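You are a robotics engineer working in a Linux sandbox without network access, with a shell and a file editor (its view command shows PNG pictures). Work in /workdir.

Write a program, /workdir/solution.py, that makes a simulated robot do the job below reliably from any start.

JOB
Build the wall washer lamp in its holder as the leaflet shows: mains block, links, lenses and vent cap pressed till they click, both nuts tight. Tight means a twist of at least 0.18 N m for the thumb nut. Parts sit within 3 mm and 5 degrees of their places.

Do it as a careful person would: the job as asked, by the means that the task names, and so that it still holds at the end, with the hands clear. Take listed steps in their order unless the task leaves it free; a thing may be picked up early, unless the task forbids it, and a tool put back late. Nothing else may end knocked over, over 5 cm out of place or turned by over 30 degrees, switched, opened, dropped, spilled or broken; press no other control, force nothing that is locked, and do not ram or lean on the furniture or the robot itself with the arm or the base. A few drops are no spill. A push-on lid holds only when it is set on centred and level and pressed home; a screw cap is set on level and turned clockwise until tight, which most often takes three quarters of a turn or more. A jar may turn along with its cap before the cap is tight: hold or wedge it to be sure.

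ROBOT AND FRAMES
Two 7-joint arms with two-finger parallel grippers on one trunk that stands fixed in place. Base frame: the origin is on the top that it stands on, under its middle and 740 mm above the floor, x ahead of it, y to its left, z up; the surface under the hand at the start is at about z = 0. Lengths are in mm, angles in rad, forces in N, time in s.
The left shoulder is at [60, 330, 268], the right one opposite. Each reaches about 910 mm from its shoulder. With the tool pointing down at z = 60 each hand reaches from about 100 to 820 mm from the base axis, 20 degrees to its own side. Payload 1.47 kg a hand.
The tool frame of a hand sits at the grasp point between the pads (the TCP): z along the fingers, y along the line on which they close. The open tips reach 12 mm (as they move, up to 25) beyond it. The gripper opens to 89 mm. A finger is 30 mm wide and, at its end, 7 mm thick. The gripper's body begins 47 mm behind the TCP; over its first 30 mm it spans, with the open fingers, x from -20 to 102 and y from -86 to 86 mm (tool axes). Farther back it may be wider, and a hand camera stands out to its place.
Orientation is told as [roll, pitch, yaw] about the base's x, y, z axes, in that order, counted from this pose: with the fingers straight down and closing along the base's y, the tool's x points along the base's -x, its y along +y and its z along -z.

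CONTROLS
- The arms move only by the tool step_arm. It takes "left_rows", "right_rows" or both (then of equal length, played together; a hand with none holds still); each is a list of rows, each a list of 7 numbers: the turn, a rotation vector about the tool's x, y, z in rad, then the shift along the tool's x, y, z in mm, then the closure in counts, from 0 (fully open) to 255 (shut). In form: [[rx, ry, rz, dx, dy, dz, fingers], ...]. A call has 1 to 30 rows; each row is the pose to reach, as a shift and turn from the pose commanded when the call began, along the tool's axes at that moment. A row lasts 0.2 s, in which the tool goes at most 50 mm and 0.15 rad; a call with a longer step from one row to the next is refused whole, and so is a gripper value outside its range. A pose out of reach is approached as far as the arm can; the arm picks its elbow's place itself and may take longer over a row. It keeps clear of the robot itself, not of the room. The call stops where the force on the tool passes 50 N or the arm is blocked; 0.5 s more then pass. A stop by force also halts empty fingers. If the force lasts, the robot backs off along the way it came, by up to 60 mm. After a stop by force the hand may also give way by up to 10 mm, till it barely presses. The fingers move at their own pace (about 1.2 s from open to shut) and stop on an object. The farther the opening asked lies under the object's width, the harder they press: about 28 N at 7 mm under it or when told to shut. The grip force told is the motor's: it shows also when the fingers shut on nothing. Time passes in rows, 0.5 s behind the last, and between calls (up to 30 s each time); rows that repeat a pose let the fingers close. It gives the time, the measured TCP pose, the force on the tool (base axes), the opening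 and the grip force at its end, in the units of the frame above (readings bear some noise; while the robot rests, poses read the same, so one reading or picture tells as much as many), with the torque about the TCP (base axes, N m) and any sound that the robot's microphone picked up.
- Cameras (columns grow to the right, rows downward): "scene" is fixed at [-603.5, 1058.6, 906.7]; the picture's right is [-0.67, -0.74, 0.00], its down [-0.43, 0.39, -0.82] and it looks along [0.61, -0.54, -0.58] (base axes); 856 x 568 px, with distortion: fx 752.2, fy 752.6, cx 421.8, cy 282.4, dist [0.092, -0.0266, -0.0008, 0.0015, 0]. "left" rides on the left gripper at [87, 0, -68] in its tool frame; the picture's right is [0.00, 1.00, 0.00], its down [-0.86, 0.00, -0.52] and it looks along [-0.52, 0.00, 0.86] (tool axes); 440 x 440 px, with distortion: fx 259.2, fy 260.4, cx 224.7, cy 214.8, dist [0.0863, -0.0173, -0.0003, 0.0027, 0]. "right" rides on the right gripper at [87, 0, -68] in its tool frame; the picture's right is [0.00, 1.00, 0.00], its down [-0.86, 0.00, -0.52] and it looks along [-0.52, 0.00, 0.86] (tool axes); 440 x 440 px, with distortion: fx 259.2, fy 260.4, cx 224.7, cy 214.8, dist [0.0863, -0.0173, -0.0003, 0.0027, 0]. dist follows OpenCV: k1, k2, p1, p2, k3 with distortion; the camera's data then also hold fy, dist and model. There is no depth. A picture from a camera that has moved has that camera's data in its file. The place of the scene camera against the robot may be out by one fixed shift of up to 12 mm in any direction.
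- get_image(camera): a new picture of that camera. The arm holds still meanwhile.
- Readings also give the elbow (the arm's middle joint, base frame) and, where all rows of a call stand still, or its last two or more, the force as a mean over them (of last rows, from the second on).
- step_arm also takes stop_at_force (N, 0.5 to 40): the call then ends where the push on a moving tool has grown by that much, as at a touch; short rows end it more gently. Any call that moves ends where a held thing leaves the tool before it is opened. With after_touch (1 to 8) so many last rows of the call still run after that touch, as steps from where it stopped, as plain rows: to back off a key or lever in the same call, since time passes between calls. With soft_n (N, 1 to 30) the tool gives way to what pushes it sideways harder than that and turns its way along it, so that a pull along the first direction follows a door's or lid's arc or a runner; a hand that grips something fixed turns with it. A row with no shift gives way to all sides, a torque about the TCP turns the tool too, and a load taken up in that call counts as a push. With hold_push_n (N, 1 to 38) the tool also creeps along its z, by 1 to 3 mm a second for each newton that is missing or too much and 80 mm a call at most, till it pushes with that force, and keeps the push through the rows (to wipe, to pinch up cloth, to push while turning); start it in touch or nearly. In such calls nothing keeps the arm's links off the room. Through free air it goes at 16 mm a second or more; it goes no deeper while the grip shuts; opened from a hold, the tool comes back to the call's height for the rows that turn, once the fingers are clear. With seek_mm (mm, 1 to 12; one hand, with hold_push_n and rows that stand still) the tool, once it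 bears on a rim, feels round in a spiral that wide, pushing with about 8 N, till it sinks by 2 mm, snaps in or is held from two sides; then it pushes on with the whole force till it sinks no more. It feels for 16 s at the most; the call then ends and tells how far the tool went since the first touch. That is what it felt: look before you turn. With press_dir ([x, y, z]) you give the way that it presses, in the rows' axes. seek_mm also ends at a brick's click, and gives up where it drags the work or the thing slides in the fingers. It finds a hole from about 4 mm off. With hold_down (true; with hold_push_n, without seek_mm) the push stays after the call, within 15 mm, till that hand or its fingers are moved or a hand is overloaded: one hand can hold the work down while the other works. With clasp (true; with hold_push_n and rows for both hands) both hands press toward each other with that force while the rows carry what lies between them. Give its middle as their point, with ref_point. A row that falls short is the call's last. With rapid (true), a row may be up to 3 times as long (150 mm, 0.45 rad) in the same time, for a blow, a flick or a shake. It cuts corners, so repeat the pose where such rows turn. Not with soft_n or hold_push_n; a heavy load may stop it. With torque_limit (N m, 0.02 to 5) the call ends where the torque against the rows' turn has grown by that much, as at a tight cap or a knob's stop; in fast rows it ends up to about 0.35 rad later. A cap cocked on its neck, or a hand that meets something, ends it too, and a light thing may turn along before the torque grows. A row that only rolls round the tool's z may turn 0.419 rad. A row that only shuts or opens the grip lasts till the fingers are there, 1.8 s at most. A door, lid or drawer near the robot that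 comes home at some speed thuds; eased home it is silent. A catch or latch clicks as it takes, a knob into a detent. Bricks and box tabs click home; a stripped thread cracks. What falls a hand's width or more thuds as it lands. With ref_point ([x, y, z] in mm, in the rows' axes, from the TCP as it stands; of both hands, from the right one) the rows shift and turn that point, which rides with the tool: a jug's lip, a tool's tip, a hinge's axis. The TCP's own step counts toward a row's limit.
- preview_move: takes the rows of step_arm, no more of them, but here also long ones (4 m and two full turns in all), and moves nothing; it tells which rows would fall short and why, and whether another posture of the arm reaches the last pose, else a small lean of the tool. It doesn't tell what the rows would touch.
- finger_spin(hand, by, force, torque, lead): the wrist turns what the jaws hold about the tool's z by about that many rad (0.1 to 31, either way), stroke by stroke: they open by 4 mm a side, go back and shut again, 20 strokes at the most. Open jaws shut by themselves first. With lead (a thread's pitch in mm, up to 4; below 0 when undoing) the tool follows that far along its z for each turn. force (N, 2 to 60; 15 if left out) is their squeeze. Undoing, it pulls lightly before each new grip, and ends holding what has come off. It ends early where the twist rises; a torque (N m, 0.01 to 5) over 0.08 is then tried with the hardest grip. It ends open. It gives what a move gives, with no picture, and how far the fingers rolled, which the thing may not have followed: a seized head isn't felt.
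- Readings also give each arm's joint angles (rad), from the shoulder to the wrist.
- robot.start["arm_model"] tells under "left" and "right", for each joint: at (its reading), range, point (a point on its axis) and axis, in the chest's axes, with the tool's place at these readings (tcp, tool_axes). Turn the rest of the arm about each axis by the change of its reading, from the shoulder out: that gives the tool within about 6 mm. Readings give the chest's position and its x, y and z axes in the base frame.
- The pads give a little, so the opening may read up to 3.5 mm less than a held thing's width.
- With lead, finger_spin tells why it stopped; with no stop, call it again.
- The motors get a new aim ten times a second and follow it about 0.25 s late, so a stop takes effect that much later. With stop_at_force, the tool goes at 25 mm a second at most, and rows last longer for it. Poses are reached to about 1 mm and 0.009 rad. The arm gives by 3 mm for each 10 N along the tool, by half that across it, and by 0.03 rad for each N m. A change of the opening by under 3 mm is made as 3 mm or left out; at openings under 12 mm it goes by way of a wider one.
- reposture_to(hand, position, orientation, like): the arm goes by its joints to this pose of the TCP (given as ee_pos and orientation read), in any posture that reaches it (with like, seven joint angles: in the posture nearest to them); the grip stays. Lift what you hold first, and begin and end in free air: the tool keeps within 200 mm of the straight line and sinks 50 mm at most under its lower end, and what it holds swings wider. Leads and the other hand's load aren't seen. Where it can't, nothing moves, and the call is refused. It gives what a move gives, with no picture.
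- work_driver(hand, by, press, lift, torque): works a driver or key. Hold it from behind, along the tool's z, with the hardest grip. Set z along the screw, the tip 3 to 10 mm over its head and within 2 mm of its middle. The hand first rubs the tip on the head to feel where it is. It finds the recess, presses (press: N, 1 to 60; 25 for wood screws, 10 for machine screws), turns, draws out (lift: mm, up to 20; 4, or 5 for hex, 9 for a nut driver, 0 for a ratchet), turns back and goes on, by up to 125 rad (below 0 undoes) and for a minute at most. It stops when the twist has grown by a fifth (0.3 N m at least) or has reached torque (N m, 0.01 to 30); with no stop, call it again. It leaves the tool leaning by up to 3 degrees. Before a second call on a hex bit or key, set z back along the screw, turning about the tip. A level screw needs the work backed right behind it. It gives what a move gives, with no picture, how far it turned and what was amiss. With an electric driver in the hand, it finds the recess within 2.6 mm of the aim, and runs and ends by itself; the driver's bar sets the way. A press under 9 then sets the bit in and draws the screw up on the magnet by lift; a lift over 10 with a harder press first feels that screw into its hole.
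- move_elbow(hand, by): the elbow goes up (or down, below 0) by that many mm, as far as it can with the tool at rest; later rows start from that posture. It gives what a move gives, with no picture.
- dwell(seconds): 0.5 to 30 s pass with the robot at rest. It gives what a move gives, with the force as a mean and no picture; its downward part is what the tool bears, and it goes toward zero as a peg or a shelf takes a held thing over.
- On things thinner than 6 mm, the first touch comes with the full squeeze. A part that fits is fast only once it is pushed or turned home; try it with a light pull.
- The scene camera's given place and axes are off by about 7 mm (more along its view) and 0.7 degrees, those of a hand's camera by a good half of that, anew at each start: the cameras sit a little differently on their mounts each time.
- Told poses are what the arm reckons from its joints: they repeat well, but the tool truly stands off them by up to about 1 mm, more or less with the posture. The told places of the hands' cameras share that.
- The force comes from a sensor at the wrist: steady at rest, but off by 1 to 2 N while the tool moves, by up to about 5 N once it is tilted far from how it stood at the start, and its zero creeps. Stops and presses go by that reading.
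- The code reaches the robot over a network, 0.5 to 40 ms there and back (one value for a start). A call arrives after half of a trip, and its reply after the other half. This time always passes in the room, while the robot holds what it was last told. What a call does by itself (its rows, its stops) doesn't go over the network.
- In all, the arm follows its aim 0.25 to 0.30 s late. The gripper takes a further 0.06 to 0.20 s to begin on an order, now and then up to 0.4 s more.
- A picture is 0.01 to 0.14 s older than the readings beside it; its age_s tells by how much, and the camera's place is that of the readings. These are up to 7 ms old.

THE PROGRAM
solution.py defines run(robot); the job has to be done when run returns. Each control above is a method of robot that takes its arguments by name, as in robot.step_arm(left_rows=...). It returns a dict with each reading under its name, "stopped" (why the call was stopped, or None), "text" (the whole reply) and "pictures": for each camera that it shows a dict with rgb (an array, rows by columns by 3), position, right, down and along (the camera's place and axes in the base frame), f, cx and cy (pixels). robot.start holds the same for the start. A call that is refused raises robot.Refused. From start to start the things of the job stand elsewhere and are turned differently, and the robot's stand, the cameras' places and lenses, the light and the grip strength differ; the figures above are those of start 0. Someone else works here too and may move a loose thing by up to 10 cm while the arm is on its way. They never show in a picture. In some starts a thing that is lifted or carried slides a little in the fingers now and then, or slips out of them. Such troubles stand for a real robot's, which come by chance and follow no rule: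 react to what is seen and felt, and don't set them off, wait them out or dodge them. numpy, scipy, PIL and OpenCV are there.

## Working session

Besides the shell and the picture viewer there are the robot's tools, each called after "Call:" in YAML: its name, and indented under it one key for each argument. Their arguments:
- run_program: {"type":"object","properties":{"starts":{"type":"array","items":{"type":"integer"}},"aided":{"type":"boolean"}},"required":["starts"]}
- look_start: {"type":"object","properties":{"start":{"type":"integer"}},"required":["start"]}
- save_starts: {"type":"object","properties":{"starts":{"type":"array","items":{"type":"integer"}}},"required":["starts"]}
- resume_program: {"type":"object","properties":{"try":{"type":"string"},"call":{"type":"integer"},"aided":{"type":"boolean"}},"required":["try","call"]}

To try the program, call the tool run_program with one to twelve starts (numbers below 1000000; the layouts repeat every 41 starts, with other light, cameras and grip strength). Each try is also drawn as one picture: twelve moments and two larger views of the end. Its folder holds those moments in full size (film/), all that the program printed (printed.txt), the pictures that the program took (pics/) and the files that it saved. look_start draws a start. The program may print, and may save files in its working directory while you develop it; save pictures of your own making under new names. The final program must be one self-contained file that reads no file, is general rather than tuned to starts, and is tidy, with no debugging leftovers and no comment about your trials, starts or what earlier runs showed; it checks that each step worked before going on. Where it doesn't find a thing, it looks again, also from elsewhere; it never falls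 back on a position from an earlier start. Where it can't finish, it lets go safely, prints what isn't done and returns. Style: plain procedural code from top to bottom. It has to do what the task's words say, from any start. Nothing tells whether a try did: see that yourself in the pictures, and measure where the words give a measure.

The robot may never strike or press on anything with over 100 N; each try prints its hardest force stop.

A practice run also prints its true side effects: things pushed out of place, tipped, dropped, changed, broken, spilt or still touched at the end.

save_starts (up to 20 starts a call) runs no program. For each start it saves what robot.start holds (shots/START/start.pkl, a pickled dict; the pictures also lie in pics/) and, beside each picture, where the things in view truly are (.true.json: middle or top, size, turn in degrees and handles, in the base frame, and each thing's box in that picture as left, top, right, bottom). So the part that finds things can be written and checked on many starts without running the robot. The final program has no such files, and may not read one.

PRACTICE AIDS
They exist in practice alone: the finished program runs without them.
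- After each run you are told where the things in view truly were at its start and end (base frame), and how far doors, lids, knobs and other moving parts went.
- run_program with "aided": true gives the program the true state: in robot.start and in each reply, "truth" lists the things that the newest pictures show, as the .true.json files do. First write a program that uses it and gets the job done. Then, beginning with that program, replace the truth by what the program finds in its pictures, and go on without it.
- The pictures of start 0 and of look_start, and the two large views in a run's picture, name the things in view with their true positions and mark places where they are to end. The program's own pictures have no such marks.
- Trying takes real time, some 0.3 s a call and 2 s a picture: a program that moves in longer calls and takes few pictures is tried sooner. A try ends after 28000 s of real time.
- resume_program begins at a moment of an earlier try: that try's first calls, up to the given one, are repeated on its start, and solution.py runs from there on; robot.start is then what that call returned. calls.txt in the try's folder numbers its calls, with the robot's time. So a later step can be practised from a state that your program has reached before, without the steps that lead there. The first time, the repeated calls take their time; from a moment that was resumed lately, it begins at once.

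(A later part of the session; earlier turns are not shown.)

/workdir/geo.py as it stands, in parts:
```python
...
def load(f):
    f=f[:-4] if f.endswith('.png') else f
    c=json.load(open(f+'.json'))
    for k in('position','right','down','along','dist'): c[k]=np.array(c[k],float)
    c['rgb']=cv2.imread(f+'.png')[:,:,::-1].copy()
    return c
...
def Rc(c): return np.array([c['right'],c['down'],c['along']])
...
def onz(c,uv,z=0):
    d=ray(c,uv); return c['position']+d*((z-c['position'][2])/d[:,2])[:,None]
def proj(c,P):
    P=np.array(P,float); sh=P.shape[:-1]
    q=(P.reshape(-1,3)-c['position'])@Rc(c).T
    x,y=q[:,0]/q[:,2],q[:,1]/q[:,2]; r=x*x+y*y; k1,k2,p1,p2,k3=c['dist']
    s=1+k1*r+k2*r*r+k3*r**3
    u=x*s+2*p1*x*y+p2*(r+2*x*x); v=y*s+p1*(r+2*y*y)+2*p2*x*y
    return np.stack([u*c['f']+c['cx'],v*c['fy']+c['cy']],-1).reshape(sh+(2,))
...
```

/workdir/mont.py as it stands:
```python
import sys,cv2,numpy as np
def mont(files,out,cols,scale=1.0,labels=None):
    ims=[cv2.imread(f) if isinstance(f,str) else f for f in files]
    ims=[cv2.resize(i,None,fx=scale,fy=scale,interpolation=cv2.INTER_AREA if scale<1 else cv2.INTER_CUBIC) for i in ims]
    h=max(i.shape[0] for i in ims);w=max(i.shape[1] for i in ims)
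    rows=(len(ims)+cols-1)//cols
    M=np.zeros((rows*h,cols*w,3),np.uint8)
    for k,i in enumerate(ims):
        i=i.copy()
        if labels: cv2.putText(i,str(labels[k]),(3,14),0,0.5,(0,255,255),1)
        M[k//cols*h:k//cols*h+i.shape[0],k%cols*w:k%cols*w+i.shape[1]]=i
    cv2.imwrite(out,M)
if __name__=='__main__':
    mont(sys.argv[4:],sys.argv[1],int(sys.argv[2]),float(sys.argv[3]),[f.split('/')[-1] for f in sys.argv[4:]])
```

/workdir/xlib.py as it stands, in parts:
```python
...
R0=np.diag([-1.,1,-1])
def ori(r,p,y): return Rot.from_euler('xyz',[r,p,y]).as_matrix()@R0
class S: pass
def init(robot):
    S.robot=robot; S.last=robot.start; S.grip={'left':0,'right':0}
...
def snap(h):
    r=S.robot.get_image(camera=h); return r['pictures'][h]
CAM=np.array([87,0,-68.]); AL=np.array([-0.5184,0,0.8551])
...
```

```bash
cd /workdir; cat >> xlib.py <<'E'
SH={'left':np.array([60.,330]),'right':np.array([60.,-330])}
PT=np.array([[0,0,0],[0,0,0],[0,0,293],[52.5,0,293],[-25,0,635.5],[-25,0,635.5],[-101,0,732.5]])
def fk(h,q):
    s=-1 if h=='left' else 1
    R=np.eye(3);t=np.r_[SH[h],268.];P=[];A=[]
    for i in range(7):
        a=np.array([0,1.,0]) if i%2 else np.array([0,0,s*1.])
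        P.append(R@PT[i]+t);A.append(R@a)
        Q=Rot.from_rotvec(a*q[i]).as_matrix(); t=t+R@(PT[i]-Q@PT[i]);R=R@Q
    return np.array(P),np.array(A),R@[-101,0,882.3]+t,R@np.diag([-1.,-1,1])
def ik(h,p,R):
    s=-1 if h=='left' else 1
    w=np.array(p)-R[:,2]*247
    b=np.arctan2(w[1]-SH[h][1],w[0]-SH[h][0]); psi=np.arctan2(-R[1,0],-R[0,0])
    q=np.array([s*b,0,0,2.1,0,1.04,s*((b-psi+2*np.pi)%(2*np.pi)-np.pi)])
    for it in range(60):
        P,A,t,Q=fk(h,q)
        e=np.r_[(p-t)/300,Rot.from_matrix(R@Q.T).as_rotvec()]
        J=np.r_[np.cross(A,t-P).T/300,A.T]; J[:,2]=0
        dq=J.T@np.linalg.solve(J@J.T+1e-4*np.eye(6),e); q+=dq*min(1,0.3/max(abs(dq).max(),1e-9))
    return q,np.abs(e).max()
def goto(h,p,R):
    q,e=ik(h,np.array(p,float),R)
    o=Rot.from_matrix(R@R0.T).as_euler('xyz')
    try:
        S.last=S.robot.reposture_to(hand=h,position=list(map(float,p)),orientation=list(map(float,o)),like=list(map(float,q)))
    except S.robot.Refused as x:
        print('refused',np.round(p),q.round(2),x); return False
    print('goto',np.round(p,1),o.round(3),q.round(2),round(e,3),'->',S.last[h+'_ee_pos'],S.last[h+'_orientation'],S.last[h+'_joint angles'],S.last['stopped'],S.last['t'])
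    return True
def gview(h,target,dist,yaw,tilt=0):
    R=ori(0,tilt,yaw)
    if goto(h,np.array(target)-R@(CAM+AL*dist),R):
        S.last=S.robot.dwell(seconds=0.5)
        return snap(h)
E
cat xlib.py > solution.py; cat >> solution.py <<'E'
def run(robot):
    init(robot)
    goto('right',[300,-450,250],ori(0,0,-np.pi/2))
    print(S.last['text'])
    goto('left',[380,330,250],ori(0,0,np.pi/2))
    for y in (330,260,190,120,50):
        gview('left',[275,y,25],165,np.pi/2,0.545)
    for y in (300,200,100):
        gview('left',[275,y,25],190,np.pi/2,0)
    for y in (300,200,100):
        gview('left',[275,y,25],190,np.pi,0)
    for y in (280,160,40):
        gview('left',[426,y,45],190,np.pi/2,0.3)
    goto('left',[380,450,250],ori(0,0,np.pi))
    for p in ([213,584],[334,586],[421,647],[463,722]):
        gview('left',p+[10],140,np.pi+0.6,0)
        gview('left',p+[10],150,np.pi+0.6,0.545)
    goto('left',[300,500,250],ori(0,0,np.pi))
    goto('right',[300,-200,250],ori(0,0,-np.pi/2))
    for p in ([280,-227],[364,-65],[184,-90]):
        gview('right',p+[10],140,-np.pi/2,0)
        gview('right',p+[10],150,-np.pi/2,0.545)
    gview('right',[300,-200,10],400,-np.pi/2,0.545)
E
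```

```text
(no output)
```

Call:
run_program:
  starts: [0]

```text
start 0: the program ran to its end; ended at 99 s after 88 calls; force stops 0; side effects: none; picture: runs/005_start0/film.png
truly, at the start (base frame, mm): led driver middle [213.0, 584.0, 11.0], turned -165.0 degrees; led module middle [334.0, 586.0, 7.0], turned -68.0 degrees; reflector middle [184.0, -90.0, 10.0], turned -18.0 degrees; led module middle [493.0, 589.0, 7.0], turned 137.0 degrees; reflector middle [173.0, -2.0, 10.0], turned 174.0 degrees; led module middle [195.0, 427.0, 7.0], turned 174.0 degrees; reflector middle [467.0, -93.0, 10.0], turned 117.0 degrees; lamp cover middle [426.0, 157.0, 26.0], turned -98.0 degrees; mains block middle [421.0, 647.0, 9.0], turned -56.0 degrees; bridge link middle [486.0, 437.0, 7.0], turned 60.0 degrees; collimator lens middle [364.0, -65.0, 8.0], turned -46.0 degrees; bridge link middle [192.0, 705.0, 7.0], turned 158.0 degrees; collimator lens middle [579.0, -212.0, 8.0], turned -3.0 degrees; bridge link middle [463.0, 722.0, 7.0], turned -81.0 degrees; collimator lens middle [84.0, -215.0, 8.0], turned -158.0 degrees; thumb nut middle [280.0, -227.0, 9.0], turned 61.0 degrees
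truly, at the end (base frame, mm): led driver middle [213.0, 584.0, 11.0], turned -165.0 degrees; led module middle [334.0, 586.0, 7.0], turned -68.0 degrees; reflector middle [184.0, -90.0, 10.0], turned -18.0 degrees; led module middle [437.0, 561.0, 7.0], turned 139.0 degrees; reflector middle [173.0, -2.0, 10.0], turned 174.0 degrees; led module middle [195.0, 427.0, 7.0], turned 174.0 degrees; reflector middle [467.0, -93.0, 10.0], turned 117.0 degrees; lamp cover middle [426.0, 157.0, 26.0], turned -98.0 degrees; mains block middle [421.0, 647.0, 9.0], turned -56.0 degrees; bridge link middle [486.0, 437.0, 7.0], turned 60.0 degrees; collimator lens middle [364.0, -65.0, 8.0], turned -46.0 degrees; bridge link middle [192.0, 705.0, 7.0], turned 158.0 degrees; collimator lens middle [579.0, -212.0, 8.0], turned -3.0 degrees; bridge link middle [463.0, 722.0, 7.0], turned -81.0 degrees; collimator lens middle [84.0, -215.0, 8.0], turned -158.0 degrees; thumb nut middle [189.0, 125.0, 9.0], turned 15.0 degrees
 -0.    0.63 -0.12] 0.0 -> [409.5, 638.9, 61.8] [-0.002, 0.002, -2.545] [-0.724, 0.255, 0.002, 2.251, -0.003, 0.634, -0.124] None 61.6
goto [388.7 624.9  56.7] [ 0.     0.545 -2.542] [-0.6   0.19  0.    2.4   2.27 -0.   -2.27] 0.0 -> [389.0, 624.2, 57.2] [0.002, 0.543, -2.539] [-0.525, 0.188, -0.065, 2.416, 2.218, 0.007, -2.201] None 66.0
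goto [451.1 713.9  61.7] [ 0.     0.    -2.542] [-0.78  0.47  0.    1.91  0.    0.76 -0.18] 0.0 -> [451.3, 714.1, 61.5] [0.003, -0.003, -2.545] [-0.763, 0.478, -0.016, 1.906, 0.014, 0.763, -0.188] None 70.3
goto [430.7 699.9  56.7] [ 0.     0.545 -2.542] [-0.65  0.35  0.    2.25  1.62  0.03 -1.67] 0.0 -> [430.5, 699.5, 57.9] [-0.002, 0.544, -2.545] [-0.635, 0.349, -0.016, 2.25, 1.616, 0.03, -1.658] None 73.9
goto [300 500 250] [0.    0.    3.142] [-0.62 -0.63  0.    2.54 -0.    1.24 -0.62] 0.0 -> [299.7, 499.4, 250.5] [0.0, 0.002, 3.138] [-0.616, -0.635, 0.0, 2.536, 0.002, 1.239, -0.621] None 77.5
goto [ 300 -200  250] [ 0.     0.    -1.571] [ 0.5  -0.72  0.    2.59 -0.    1.27 -1.07] 0.0 -> [299.9, -200.6, 249.7] [0.0, 0.003, -1.571] [0.496, -0.721, -0.002, 2.59, 0.002, 1.271, -1.077] None 80.1
goto [ 280.  -241.4   61.7] [ 0.     0.    -1.571] [ 0.38 -0.5   0.    3.05  0.    0.59 -1.19] 0.0 -> [280.2, -242.1, 62.2] [0.0, 0.003, -1.572] [0.394, -0.501, -0.021, 3.051, -0.012, 0.59, -1.185] None 81.7
goto [ 280.  -266.1   56.7] [ 0.     0.545 -1.571] [-0.1  -0.4   0.    3.04  0.84  0.76 -2.37] 0.0 -> [280.2, -266.5, 56.8] [0.0, 0.552, -1.572] [-0.087, -0.396, -0.026, 3.035, 0.836, 0.761, -2.374] None 84.8
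goto [364.  -79.4  61.7] [ 0.     0.    -1.571] [ 0.69  0.06  0.    2.52 -0.    0.56 -0.88] 0.0 -> [364.2, -79.5, 61.6] [0.0, 0.002, -1.572] [0.532, 0.061, 0.155, 2.52, -0.016, 0.559, -0.869] None 88.2
goto [ 364.  -104.1   56.7] [ 0.     0.545 -1.571] [ 0.51  0.    0.    2.67  1.23  0.5  -2.18] 0.0 -> [364.1, -104.2, 56.8] [0.002, 0.545, -1.565] [0.375, 0.002, 0.133, 2.67, 1.225, 0.503, -2.182] None 91.4
goto [ 184.  -104.4   61.7] [ 0.     0.    -1.571] [ 1.07 -0.4   0.    2.98  0.    0.56 -0.5 ] 0.0 -> [183.8, -104.8, 61.6] [-0.002, -0.004, -1.567] [1.058, -0.396, 0.012, 2.981, 0.01, 0.56, -0.515] None 95.1
refused [ 184. -129.   57.] [ 1.05 -0.68  0.    3.28  1.34  0.27 -1.79] it found no way there; nothing moved
goto [ 300.  -239.1  306.7] [ 0.     0.545 -1.571] [-0.14 -0.84  0.    2.57  0.54  1.51 -1.77] 0.0 -> [300.0, -240.1, 306.9] [0.0, 0.548, -1.573] [-0.164, -0.84, 0.009, 2.567, 0.548, 1.518, -1.785] None 98.3
```

```bash
cd /workdir; ls runs; cut -c1-260 runs/*5_start0/printed.txt | head -70
```

```text
002_start1
004_start0
005_start0
goto [ 300 -450  250] [ 0.     0.    -1.571] [-0.46 -0.74  0.    2.6   0.    1.28 -2.03] 0.0 -> [301.1, -449.6, 250.2] [0.0, 0.003, -1.572] [-0.422, -0.733, -0.033, 2.594, -0.019, 1.283, -2.011] None 2.9
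t: 2.9
left_ee_pos: [377.3, 439.4, 322.3]
left_orientation: [0.0, 0.0, 0.0]
left_ft_force: [0.1, -0.1, 0.0]
left_moment: [0.01, 0.02, 0.0]
left_grip_width: 88.8
left_finger_force: 0.0
left_joint angles: [-0.799, -0.529, 0.358, 2.227, 0.18, 1.417, 2.627]
left_elbow: [-0.2, 240.9, 546.1]
right_ee_pos: [301.1, -449.6, 250.2]
right_orientation: [0.0, 0.003, -1.572]
right_ft_force: [-0.5, 0.4, 0.2]
right_moment: [-0.06, -0.08, 0.0]
right_grip_width: 88.8
right_finger_force: 0.1
right_joint angles: [-0.422, -0.733, -0.033, 2.594, -0.019, 1.283, -2.011]
right_elbow: [-84.0, -266.9, 521.0]
chest position: [-0.1, -0.2, 268.1]
chest axes: [[1.0, 0.0, 0.0], [0.0, 1.0, 0.0], [0.0, 0.0, 1.0]]
goto [380 330 250] [0.    0.    1.571] [ 0.   -0.53  0.    2.47  0.    1.2  -1.57] 0.0 -> [379.8, 330.2, 249.9] [0.0, -0.002, 1.568] [0.044, -0.534, -0.037, 2.471, -0.023, 1.204, -1.555] None 8.4
goto [275.  369.1  86.7] [-0.     0.545  1.571] [-0.59 -0.38  0.    2.89  0.53  1.03 -2.53] 0.0 -> [274.7, 369.1, 86.2] [0.002, 0.545, 1.573] [-0.552, -0.38, -0.037, 2.889, 0.515, 1.019, -2.513] None 10.2
goto [275.  299.1  86.7] [-0.     0.545  1.571] [-0.31 -0.53  0.    3.01  0.65  0.96 -2.34] 0.0 -> [274.8, 298.9, 86.8] [0.003, 0.543, 1.573] [-0.316, -0.534, 0.007, 3.009, 0.648, 0.96, -2.339] None 12.3
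goto [275.  229.1  86.7] [-0.     0.545  1.571] [ 0.05 -0.6   0.    3.07  0.79  0.81 -2.12] 0.0 -> [274.5, 229.4, 86.5] [0.003, 0.543, 1.572] [0.023, -0.602, 0.028, 3.074, 0.805, 0.826, -2.131] None 14.4
goto [275.  159.1  86.7] [-0.     0.545  1.571] [ 0.44 -0.52  0.    3.05  0.98  0.6  -1.96] 0.0 -> [275.2, 159.4, 86.7] [0.002, 0.543, 1.57] [0.445, -0.522, -0.01, 3.049, 0.974, 0.597, -1.957] None 16.7
goto [275.   89.1  86.7] [-0.     0.545  1.571] [ 0.75 -0.34  0.    2.93  1.2   0.42 -1.91] 0.0 -> [275.1, 88.7, 86.7] [0.003, 0.545, 1.572] [0.747, -0.34, 0.007, 2.93, 1.199, 0.421, -1.904] None 18.8
goto [275.  288.5 119.5] [0.    0.    1.571] [ 0.19 -0.82  0.    3.03 -0.    0.94 -1.38] 0.0 -> [275.1, 289.1, 119.1] [0.002, 0.0, 1.574] [0.199, -0.822, -0.012, 3.025, -0.01, 0.941, -1.37] None 22.0
goto [275.  188.5 119.5] [0.    0.    1.571] [ 0.58 -0.61  0.    2.91  0.    0.84 -0.99] 0.0 -> [275.0, 188.3, 119.7] [0.002, -0.005, 1.573] [0.585, -0.606, 0.0, 2.911, -0.003, 0.841, -0.983] None 24.2
goto [275.   88.5 119.5] [0.    0.    1.571] [ 0.84 -0.33  0.    2.71 -0.    0.76 -0.73] 0.0 -> [275.2, 88.1, 119.5] [0.002, -0.002, 1.572] [0.824, -0.321, 0.019, 2.707, 0.01, 0.757, -0.733] None 26.4
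goto [286.5 300.  119.5] [0.    0.    3.142] [ 0.13 -0.77  0.    3.   -0.    0.91  0.13] 0.0 -> [286.0, 300.4, 119.4] [0.002, 0.001, -3.138] [0.131, -0.773, -0.002, 3.002, 0.0, 0.909, 0.133] None 29.2
goto [286.5 200.  119.5] [0.    0.    3.142] [ 0.52 -0.59  0.    2.9   0.    0.83  0.52] 0.0 -> [286.6, 200.3, 119.1] [-0.004, 0.0, -3.14] [0.518, -0.59, 0.003, 2.902, 0.0, 0.829, 0.524] None 31.4
goto [286.5 100.  119.5] [0.    0.    3.142] [ 0.79 -0.33  0.    2.71 -0.    0.76  0.79] 0.0 -> [286.3, 99.7, 119.8] [0.0, 0.0, -3.14] [0.768, -0.328, 0.026, 2.712, 0.012, 0.757, 0.787] None 33.7
goto [426.  296.9 138.6] [0.    0.3   1.571] [-0.06 -0.19  0.    2.54  0.4   0.86 -1.9 ] 0.0 -> [425.8, 297.5, 139.1] [-0.005, 0.3, 1.571] [-0.04, -0.197, -0.016, 2.541, 0.4, 0.85, -1.901] None 38.4
goto [426.  176.9 138.6] [0.    0.3   1.571] [ 0.28 -0.16  0.    2.52  0.44  0.74 -1.61] 0.0 -> [425.8, 177.9, 138.6] [-0.002, 0.3, 1.571] [0.286, -0.157, -0.01, 2.524, 0.435, 0.738, -1.611] None 41.4
goto [426.   56.9 138.6] [0.    0.3   1.571] [ 0.56 -0.01  0.    2.38  0.43  0.65 -1.34] 0.0 -> [425.6, 56.9, 138.6] [0.0, 0.298, 1.571] [0.414, -0.007, 0.148, 2.379, 0.424, 0.653, -1.333] None 43.5
goto [380 450 250] [0.    0.    3.142] [-0.36 -0.45  0.    2.41  0.    1.18 -0.36] 0.0 -> [380.0, 449.5, 249.9] [0.0, -0.004, 3.14] [-0.36, -0.45, 0.002, 2.409, 0.0, 1.187, -0.358] None 47.2
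goto [201.1 575.9  61.7] [ 0.     0.    -2.542] [-1.05 -0.29  0.    2.9   0.    0.53 -0.45] 0.0 -> [201.7, 575.7, 61.7] [0.007, -0.002, -2.543] [-1.016, -0.286, -0.04, 2.894, -0.01, 0.539, -0.445] None 48.7
refused [181. 562.  57.] [-1.   -0.46  0.    3.12  1.71  0.2  -2.06] it found no way there; nothing moved
goto [322.1 577.9  61.7] [ 0.     0.    -2.542] [-0.76 -0.03  0.    2.64 -0.    0.54 -0.16] 0.0 -> [320.3, 578.2, 62.3] [0.0, 0.002, -2.541] [-0.871, -0.04, 0.11, 2.641, 0.01, 0.538, -0.169] None 51.6
goto [301.7 563.9  56.7] [ 0.     0.545 -2.542] [-0.66 -0.09  0.    2.73  2.52  0.05 -2.57] 0.0 -> [301.7, 563.9, 56.5] [0.0, 0.548, -2.538] [-0.796, -0.089, 0.14, 2.735, 2.51, 0.065, -2.55] None 57.0
goto [409.1 638.9  61.7] [ 0.     0.    -2.542] [-0.72  0.25  0.    2.25 -0.    0.63 -0.12] 0.0 -> [409.5, 638.9, 61.8] [-0.002, 0.002, -2.545] [-0.724, 0.255, 0.002, 2.251, -0.003, 0.634, -0.124] None 61.6
goto [388.7 624.9  56.7] [ 0.     0.545 -2.542] [-0.6   0.19  0.    2.4   2.27 -0.   -2.27] 0.0 -> [389.0, 624.2, 57.2] [0.002, 0.543, -2.539] [-0.525, 0.188, -0.065, 2.416, 2.218, 0.007, -2.201] None 66.0
goto [451.1 713.9  61.7] [ 0.     0.    -2.542] [-0.78  0.47  0.    1.91  0.    0.76 -0.18] 0.0 -> [451.3, 714.1, 61.5] [0.003, -0.003, -2.545] [-0.763, 0.478, -0.016, 1.906, 0.014, 0.763, -0.188] None 70.3
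goto [430.7 699.9  56.7] [ 0.     0.545 -2.542] [-0.65  0.35  0.    2.25  1.62  0.03 -1.67] 0.0 -> [430.5, 699.5, 57.9] [-0.002, 0.544, -2.545] [-0.635, 0.349, -0.016, 2.25, 1.616, 0.03, -1.658] None 73.9
goto [300 500 250] [0.    0.    3.142] [-0.62 -0.63  0.    2.54 -0.    1.24 -0.62] 0.0 -> [299.7, 499.4, 250.5] [0.0, 0.002, 3.138] [-0.616, -0.635, 0.0, 2.536, 0.002, 1.239, -0.621] None 77.5
goto [ 300 -200  250] [ 0.     0.    -1.571] [ 0.5  -0.72  0.    2.59 -0.    1.27 -1.07] 0.0 -> [299.9, -200.6, 249.7] [0.0, 0.003, -1.571] [0.496, -0.721, -0.002, 2.59, 0.002, 1.271, -1.077] None 80.1
goto [ 280.  -241.4   61.7] [ 0.     0.    -1.571] [ 0.38 -0.5   0.    3.05  0.    0.59 -1.19] 0.0 -> [280.2, -242.1, 62.2] [0.0, 0.003, -1.572] [0.394, -0.501, -0.021, 3.051, -0.012, 0.59, -1.185] None 81.7
goto [ 280.  -266.1   56.7] [ 0.     0.545 -1.571] [-0.1  -0.4   0.    3.04  0.84  0.76 -2.37] 0.0 -> [280.2, -266.5, 56.8] [0.0, 0.552, -1.572] [-0.087, -0.396, -0.026, 3.035, 0.836, 0.761, -2.374] None 84.8
goto [364.  -79.4  61.7] [ 0.     0.    -1.571] [ 0.69  0.06  0.    2.52 -0.    0.56 -0.88] 0.0 -> [364.2, -79.5, 61.6] [0.0, 0.002, -1.572] [0.532, 0.061, 0.155, 2.52, -0.016, 0.559, -0.869] None 88.2
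goto [ 364.  -104.1   56.7] [ 0.     0.545 -1.571] [ 0.51  0.    0.    2.67  1.23  0.5  -2.18] 0.0 -> [364.1, -104.2, 56.8] [0.002, 0.545, -1.565] [0.375, 0.002, 0.133, 2.67, 1.225, 0.503, -2.182] None 91.4
goto [ 184.  -104.4   61.7] [ 0.     0.    -1.571] [ 1.07 -0.4   0.    2.98  0.    0.56 -0.5 ] 0.0 -> [183.8, -104.8, 61.6] [-0.002, -0.004, -1.567] [1.058, -0.396, 0.012, 2.981, 0.01, 0.56, -0.515] None 95.1
refused [ 184. -129.   57.] [ 1.05 -0.68  0.    3.28  1.34  0.27 -1.79] it found no way there; nothing moved
goto [ 300.  -239.1  306.7] [ 0.     0.545 -1.571] [-0.14 -0.84  0.    2.57  0.54  1.51 -1.77] 0.0 -> [300.0, -240.1, 306.9] [0.0, 0.548, -1.573] [-0.164, -0.84, 0.009, 2.567, 0.548, 1.518, -1.785] None 98.3
```

```bash
cd /workdir; python3 -c "
from mont import *
import glob
f=sorted(glob.glob('runs/005_start0/pics/*.png'))[3:]
print([x[-12:-4] for x in f])
mont([f[i] for i in (0,2,4,5,8,10)],'v/m.png',3,1.5)
mont([f[i] for i in (11,13,14,15,16,17,18,19,20,21,22,23,24,25,26)],'v/m2.png',5,0.9)
"
```

```text
['006_left', '009_left', '013_left', '016_left', '020_left', '023_left', '027_left', '030_left', '033_left', '037_left', '040_left', '044_left', '047_left', '051_left', '056_left', '060_left', '064_left', '068_left', '071_left', '075_left', '078_left', '85_right', '88_right', '92_right', '95_right', '99_right', '03_right']
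```

View /workdir/v/m.png

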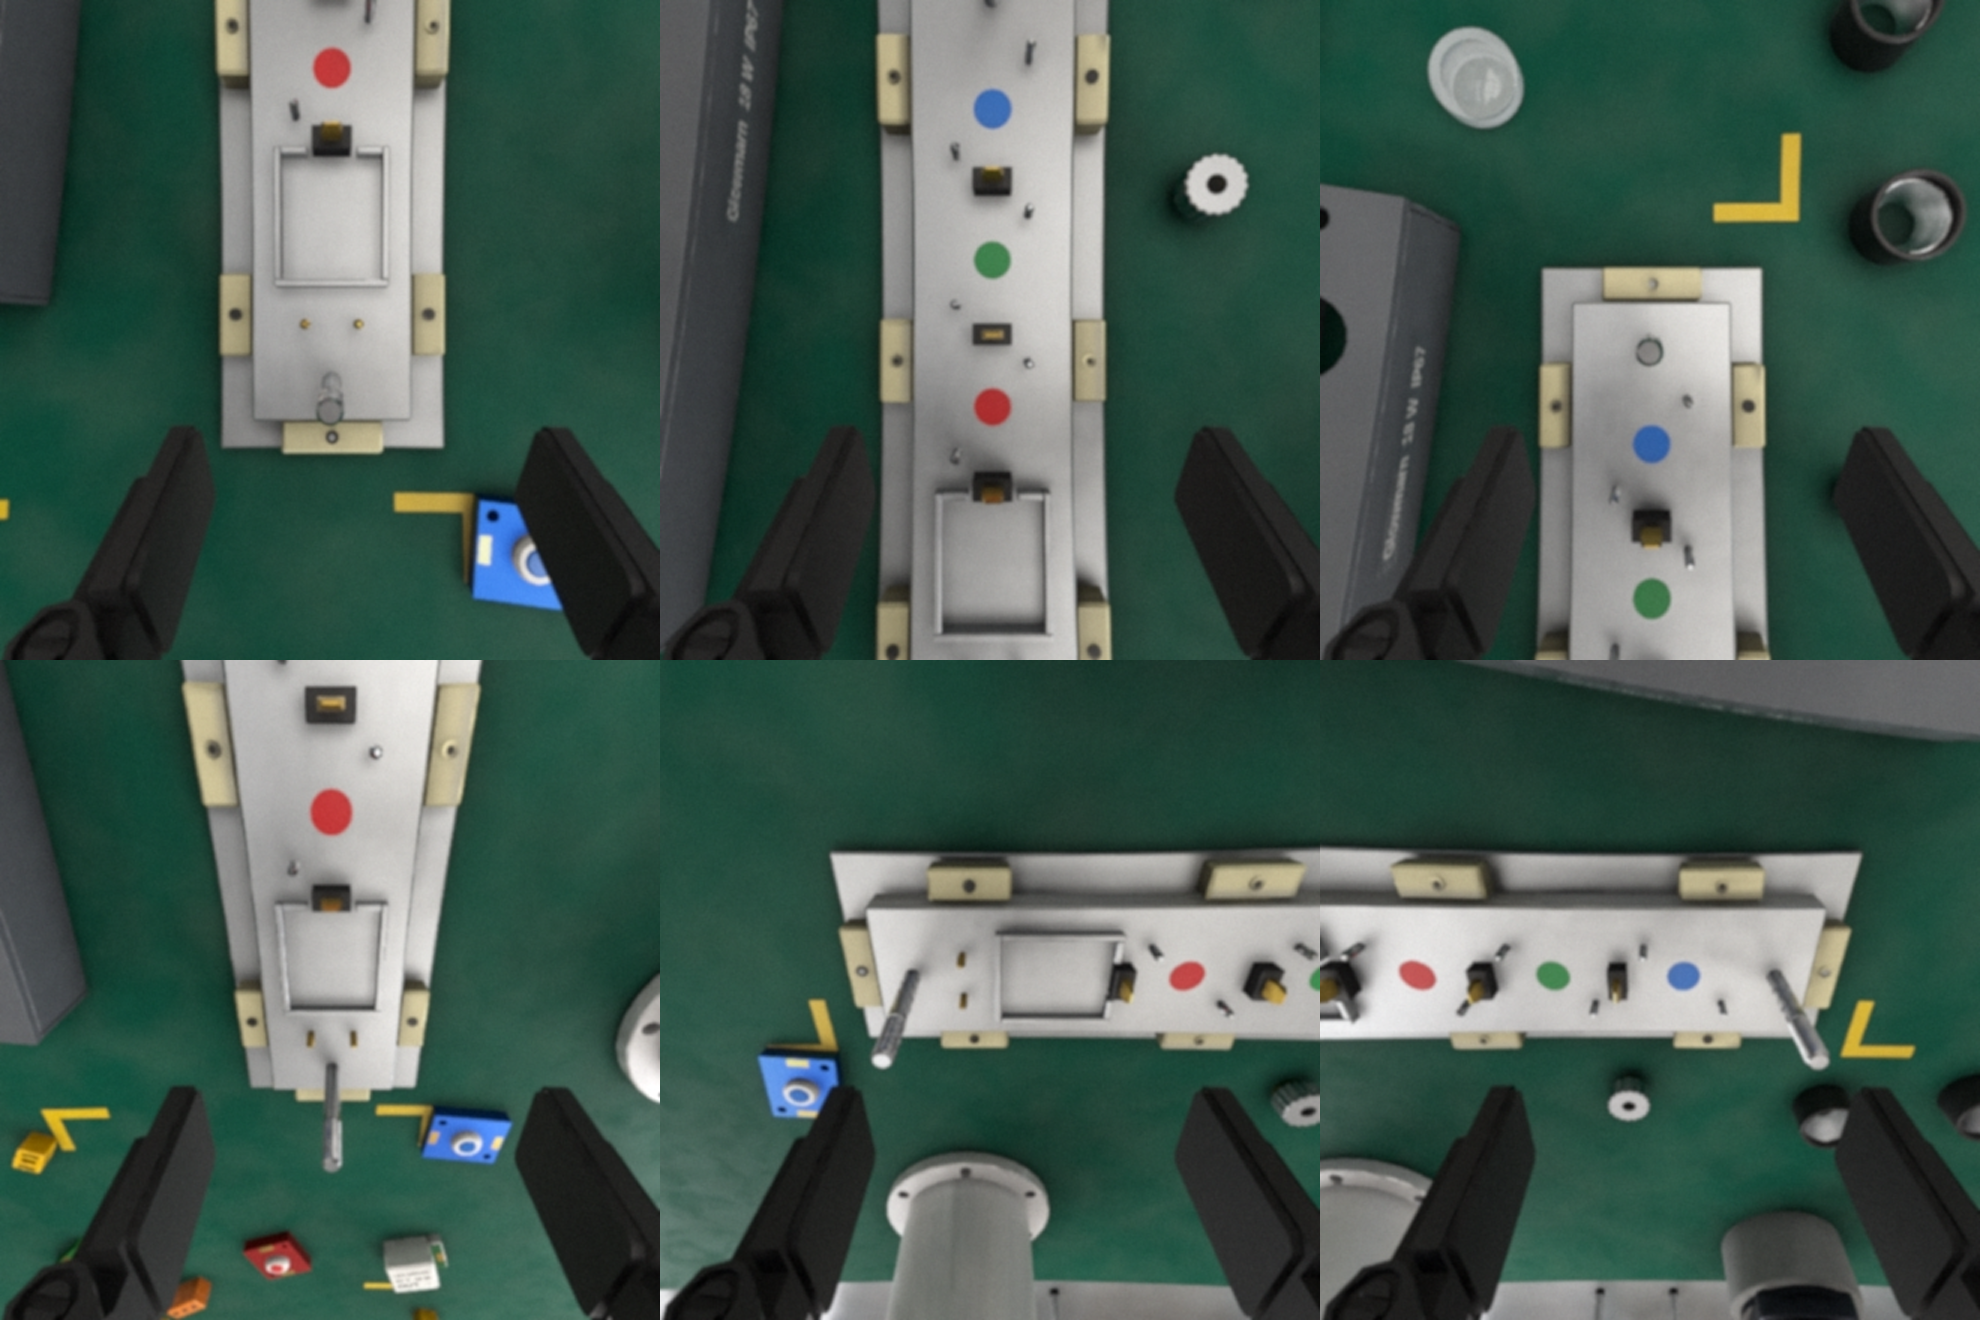

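View /workdir/v/m2.png

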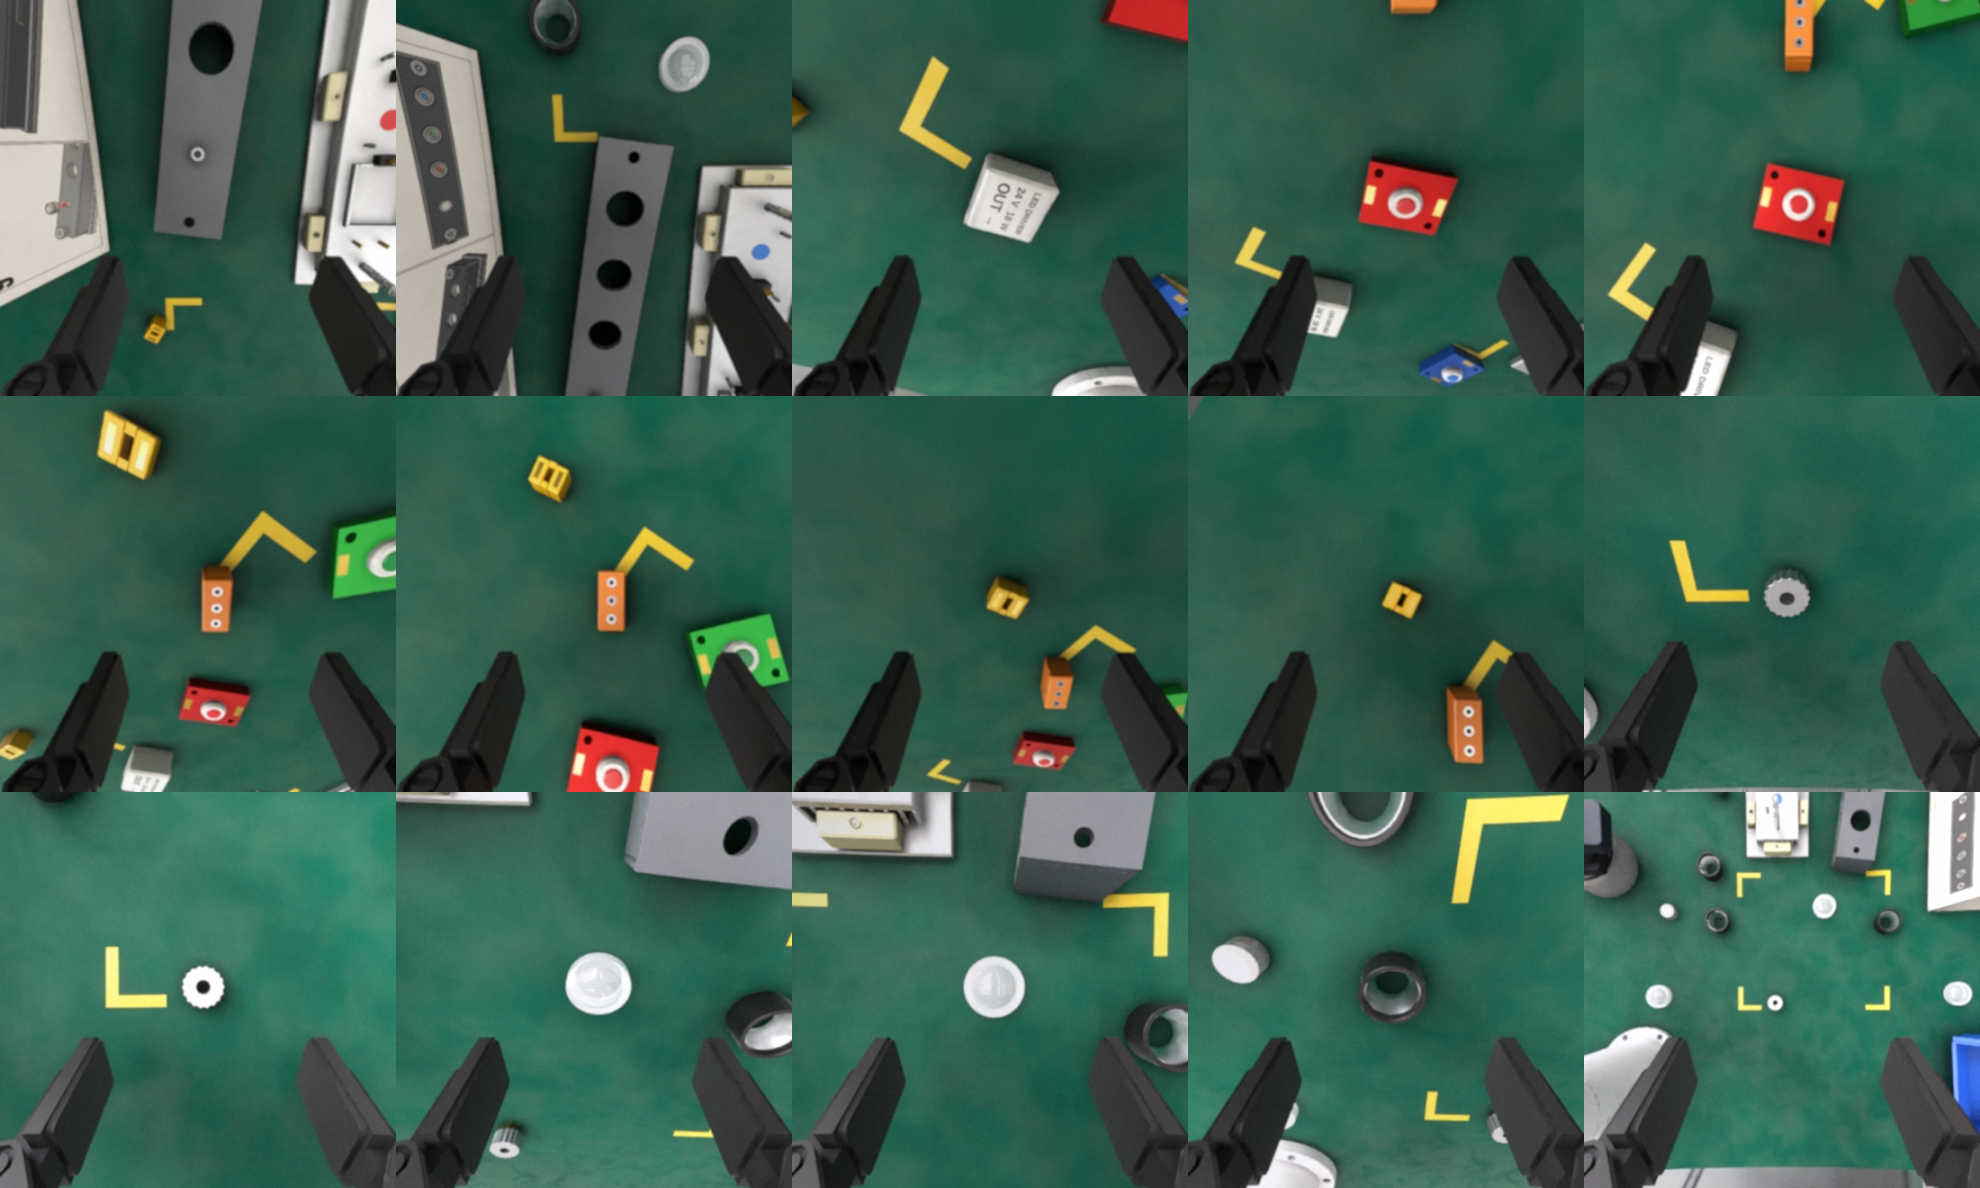

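```bash
cd /workdir; python3 -c "
from mont import *
P='runs/005_start0/pics/'
def crop(n,u,v,r=50): return cv2.resize(cv2.imread(P+n+'.png')[max(0,v-r):v+r,max(0,u-r):u+r],(400,400),interpolation=cv2.INTER_CUBIC)
mont([crop('056_left',243,220,60),crop('064_left',238,227,60),crop('068_left',143,55),crop('068_left',241,225),crop('078_left',238,227,30),crop('085_right',225,220,35),crop('092_right',225,212),crop('099_right',226,217),crop('099_right',58,186,40),crop('023_left',240,385,55),crop('030_left',160,215,60),crop('044_left',218,172,25)],'v/m.png',4,1)
"
```

```text
(no output)
```

View /workdir/v/m.png

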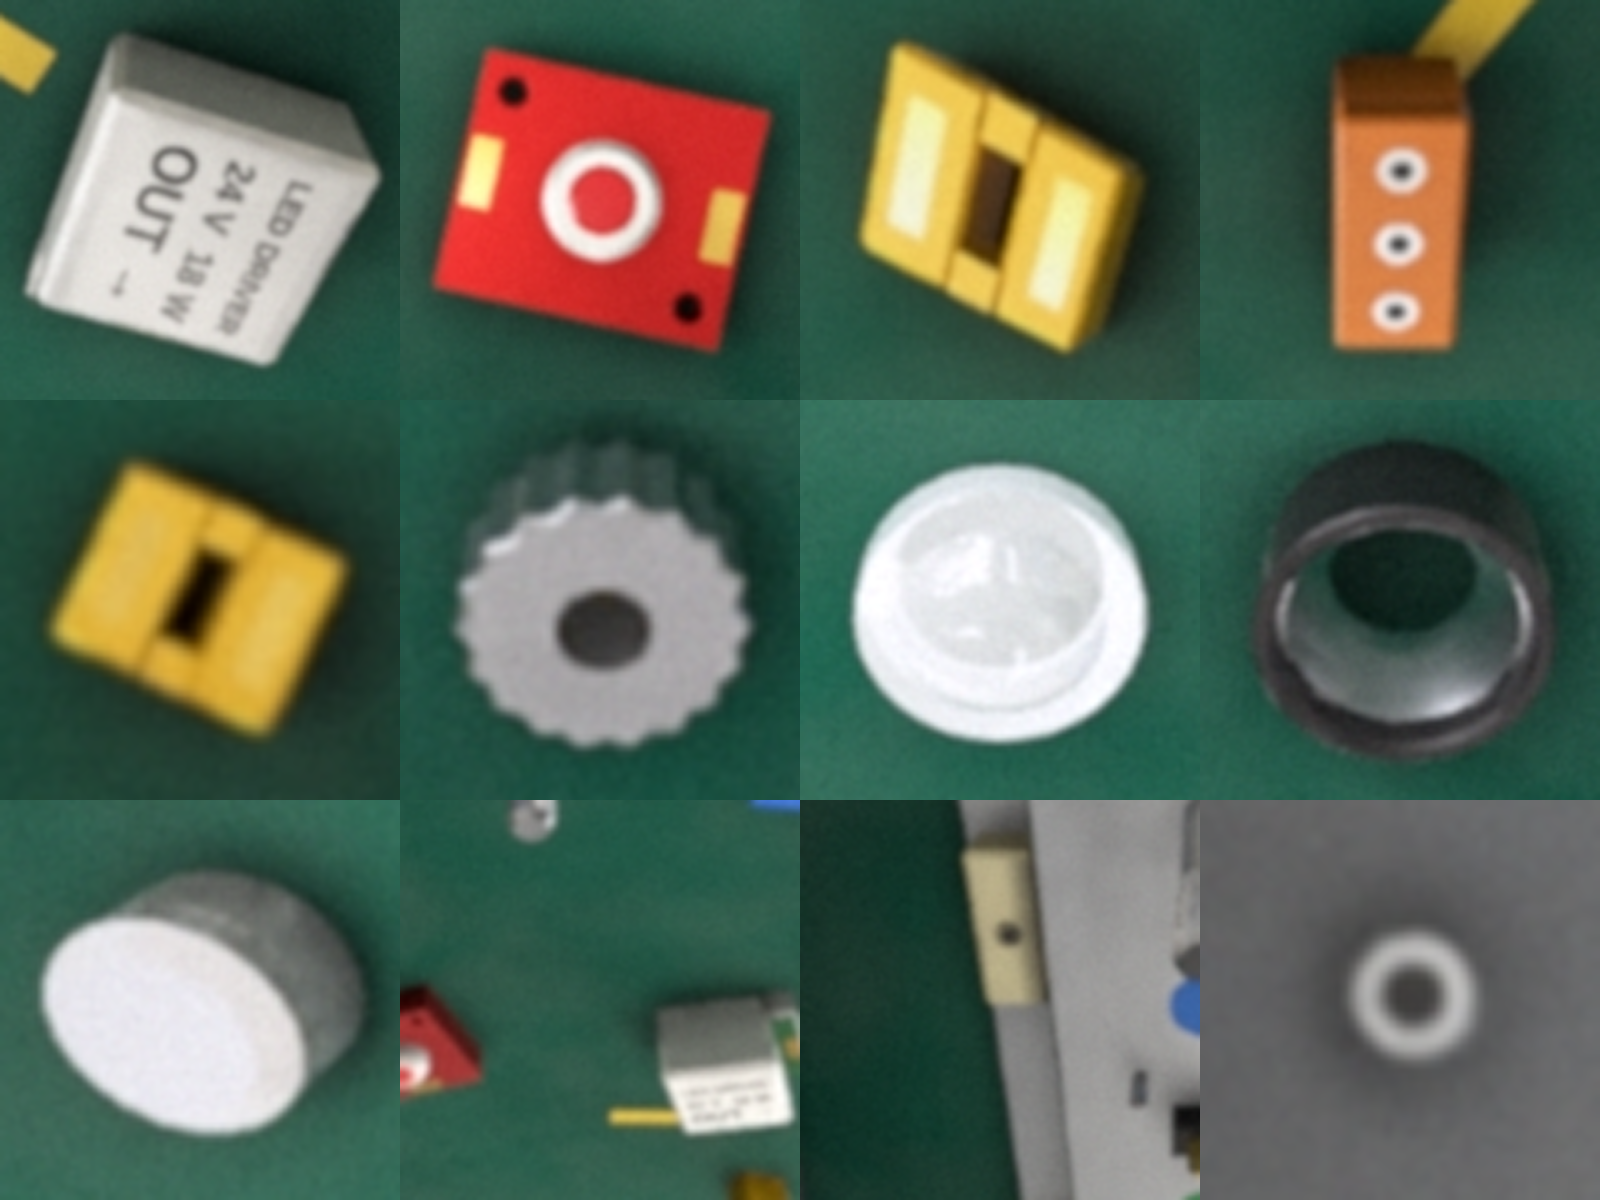

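```bash
cd /workdir; cat > cal0.py <<'E'
from geo import *
import glob
from scipy.optimize import least_squares
from scipy.spatial.transform import Rotation as Rot
np.set_printoptions(precision=2,suppress=True,linewidth=150)
def ortho(c,ctr,z,half,res,ang=0):
    n=int(half[0]/res);m=int(half[1]/res)
    a,b=np.meshgrid(np.arange(-n,n+1)*res,np.arange(-m,m+1)*res)
    u=np.array([np.cos(ang),np.sin(ang)]);v=np.array([-u[1],u[0]])
    P=np.dstack([ctr[0]+a*u[0]-b*v[0],ctr[1]+a*u[1]-b*v[1],np.full(a.shape,z)])
    uv=proj(c,P).astype(np.float32)
    return cv2.remap(c['rgb'],uv[...,0],uv[...,1],cv2.INTER_CUBIC),P,uv
def dot(c,p):
    im,P,uv=ortho(c,p,p[2],(15,15),0.25)
    if uv.min()<0 or uv.max()>439: return None
    im=im.astype(float); sat=im.max(2)-im.min(2)
    m=sat>0.5*np.percentile(sat,90)
    n,l=cv2.connectedComponents(m.astype(np.uint8)); k=l[60,60]
    if k==0: return None
    m=l==k; a=m.sum()/16
    if not 200<a<300: return None
    return proj(c,P[m].mean(0)),np.sqrt(a/np.pi)
def fix(c,x):
    c=dict(c);R=Rc(c); c['position']=c['position']+R.T@x[:3]
    c['right'],c['down'],c['along']=(R.T@Rot.from_rotvec(x[3:6]).as_matrix()).T
    return c
if __name__=='__main__':
    C=[load(f) for f in sorted(glob.glob('runs/005_start0/pics/*_left.png'))[:12]]
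    D=np.array([onz(C[3],[(221,v)],22)[0] for v in(271,173,72)]);print(D)
    obs=[]
    for i,c in enumerate(C):
        for k in range(3):
            r=dot(c,D[k])
            if r and r[0][1]<(290 if abs(r[0][0]-225)>50 else 440): obs.append((i,k,r[0],r[1]))
    def res(x): return np.concatenate([proj(fix(C[i],x),x[6+3*k:9+3*k])-uv for i,k,uv,_ in obs])
    s=least_squares(res,np.r_[np.zeros(6),D.ravel()]);x=s.x
    print(x[:3],np.degrees(x[3:6]));D=x[6:].reshape(3,3);print(D,np.linalg.norm(np.diff(D,axis=0),axis=1))
    for o,r in zip(obs,s.fun.reshape(-1,2)): print(o[0],o[1],round(o[3],2),r,end='; ')
    np.save('cal5.npy',x)
    ang=np.arctan2(*(D[2]-D[0])[1::-1]);print(np.degrees(ang))
    out=[]
    for i in(1,3,5,9,11):
        out.append(ortho(fix(C[i],x),D[0],D[:,2].mean(),(195,50),0.2,ang)[0][50:-50,:,::-1])
    im=np.vstack(out)
    for u in range(-190,200,10):
        cv2.line(im,(975+u*5,0),(975+u*5,8),(0,255,255));cv2.putText(im,str(u),(965+u*5,20),0,0.35,(0,255,255))
    cv2.imwrite('v/m.png',im)
E
python3 cal0.py
```

```text
[[277.99 225.7   22.  ]
 [277.93 163.05  22.  ]
 [277.94 100.29  22.  ]]
[-0.01  0.67  1.12] [ 0.59  0.03 -0.19]
[[277.99 224.54  22.61]
 [277.93 163.05  22.  ]
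 [277.94 100.29  22.  ]] [61.5  62.76]
6 0 8.0 [0. 0.]; 8 0 8.27 [-0. -0.]; -90.02094608034714
```

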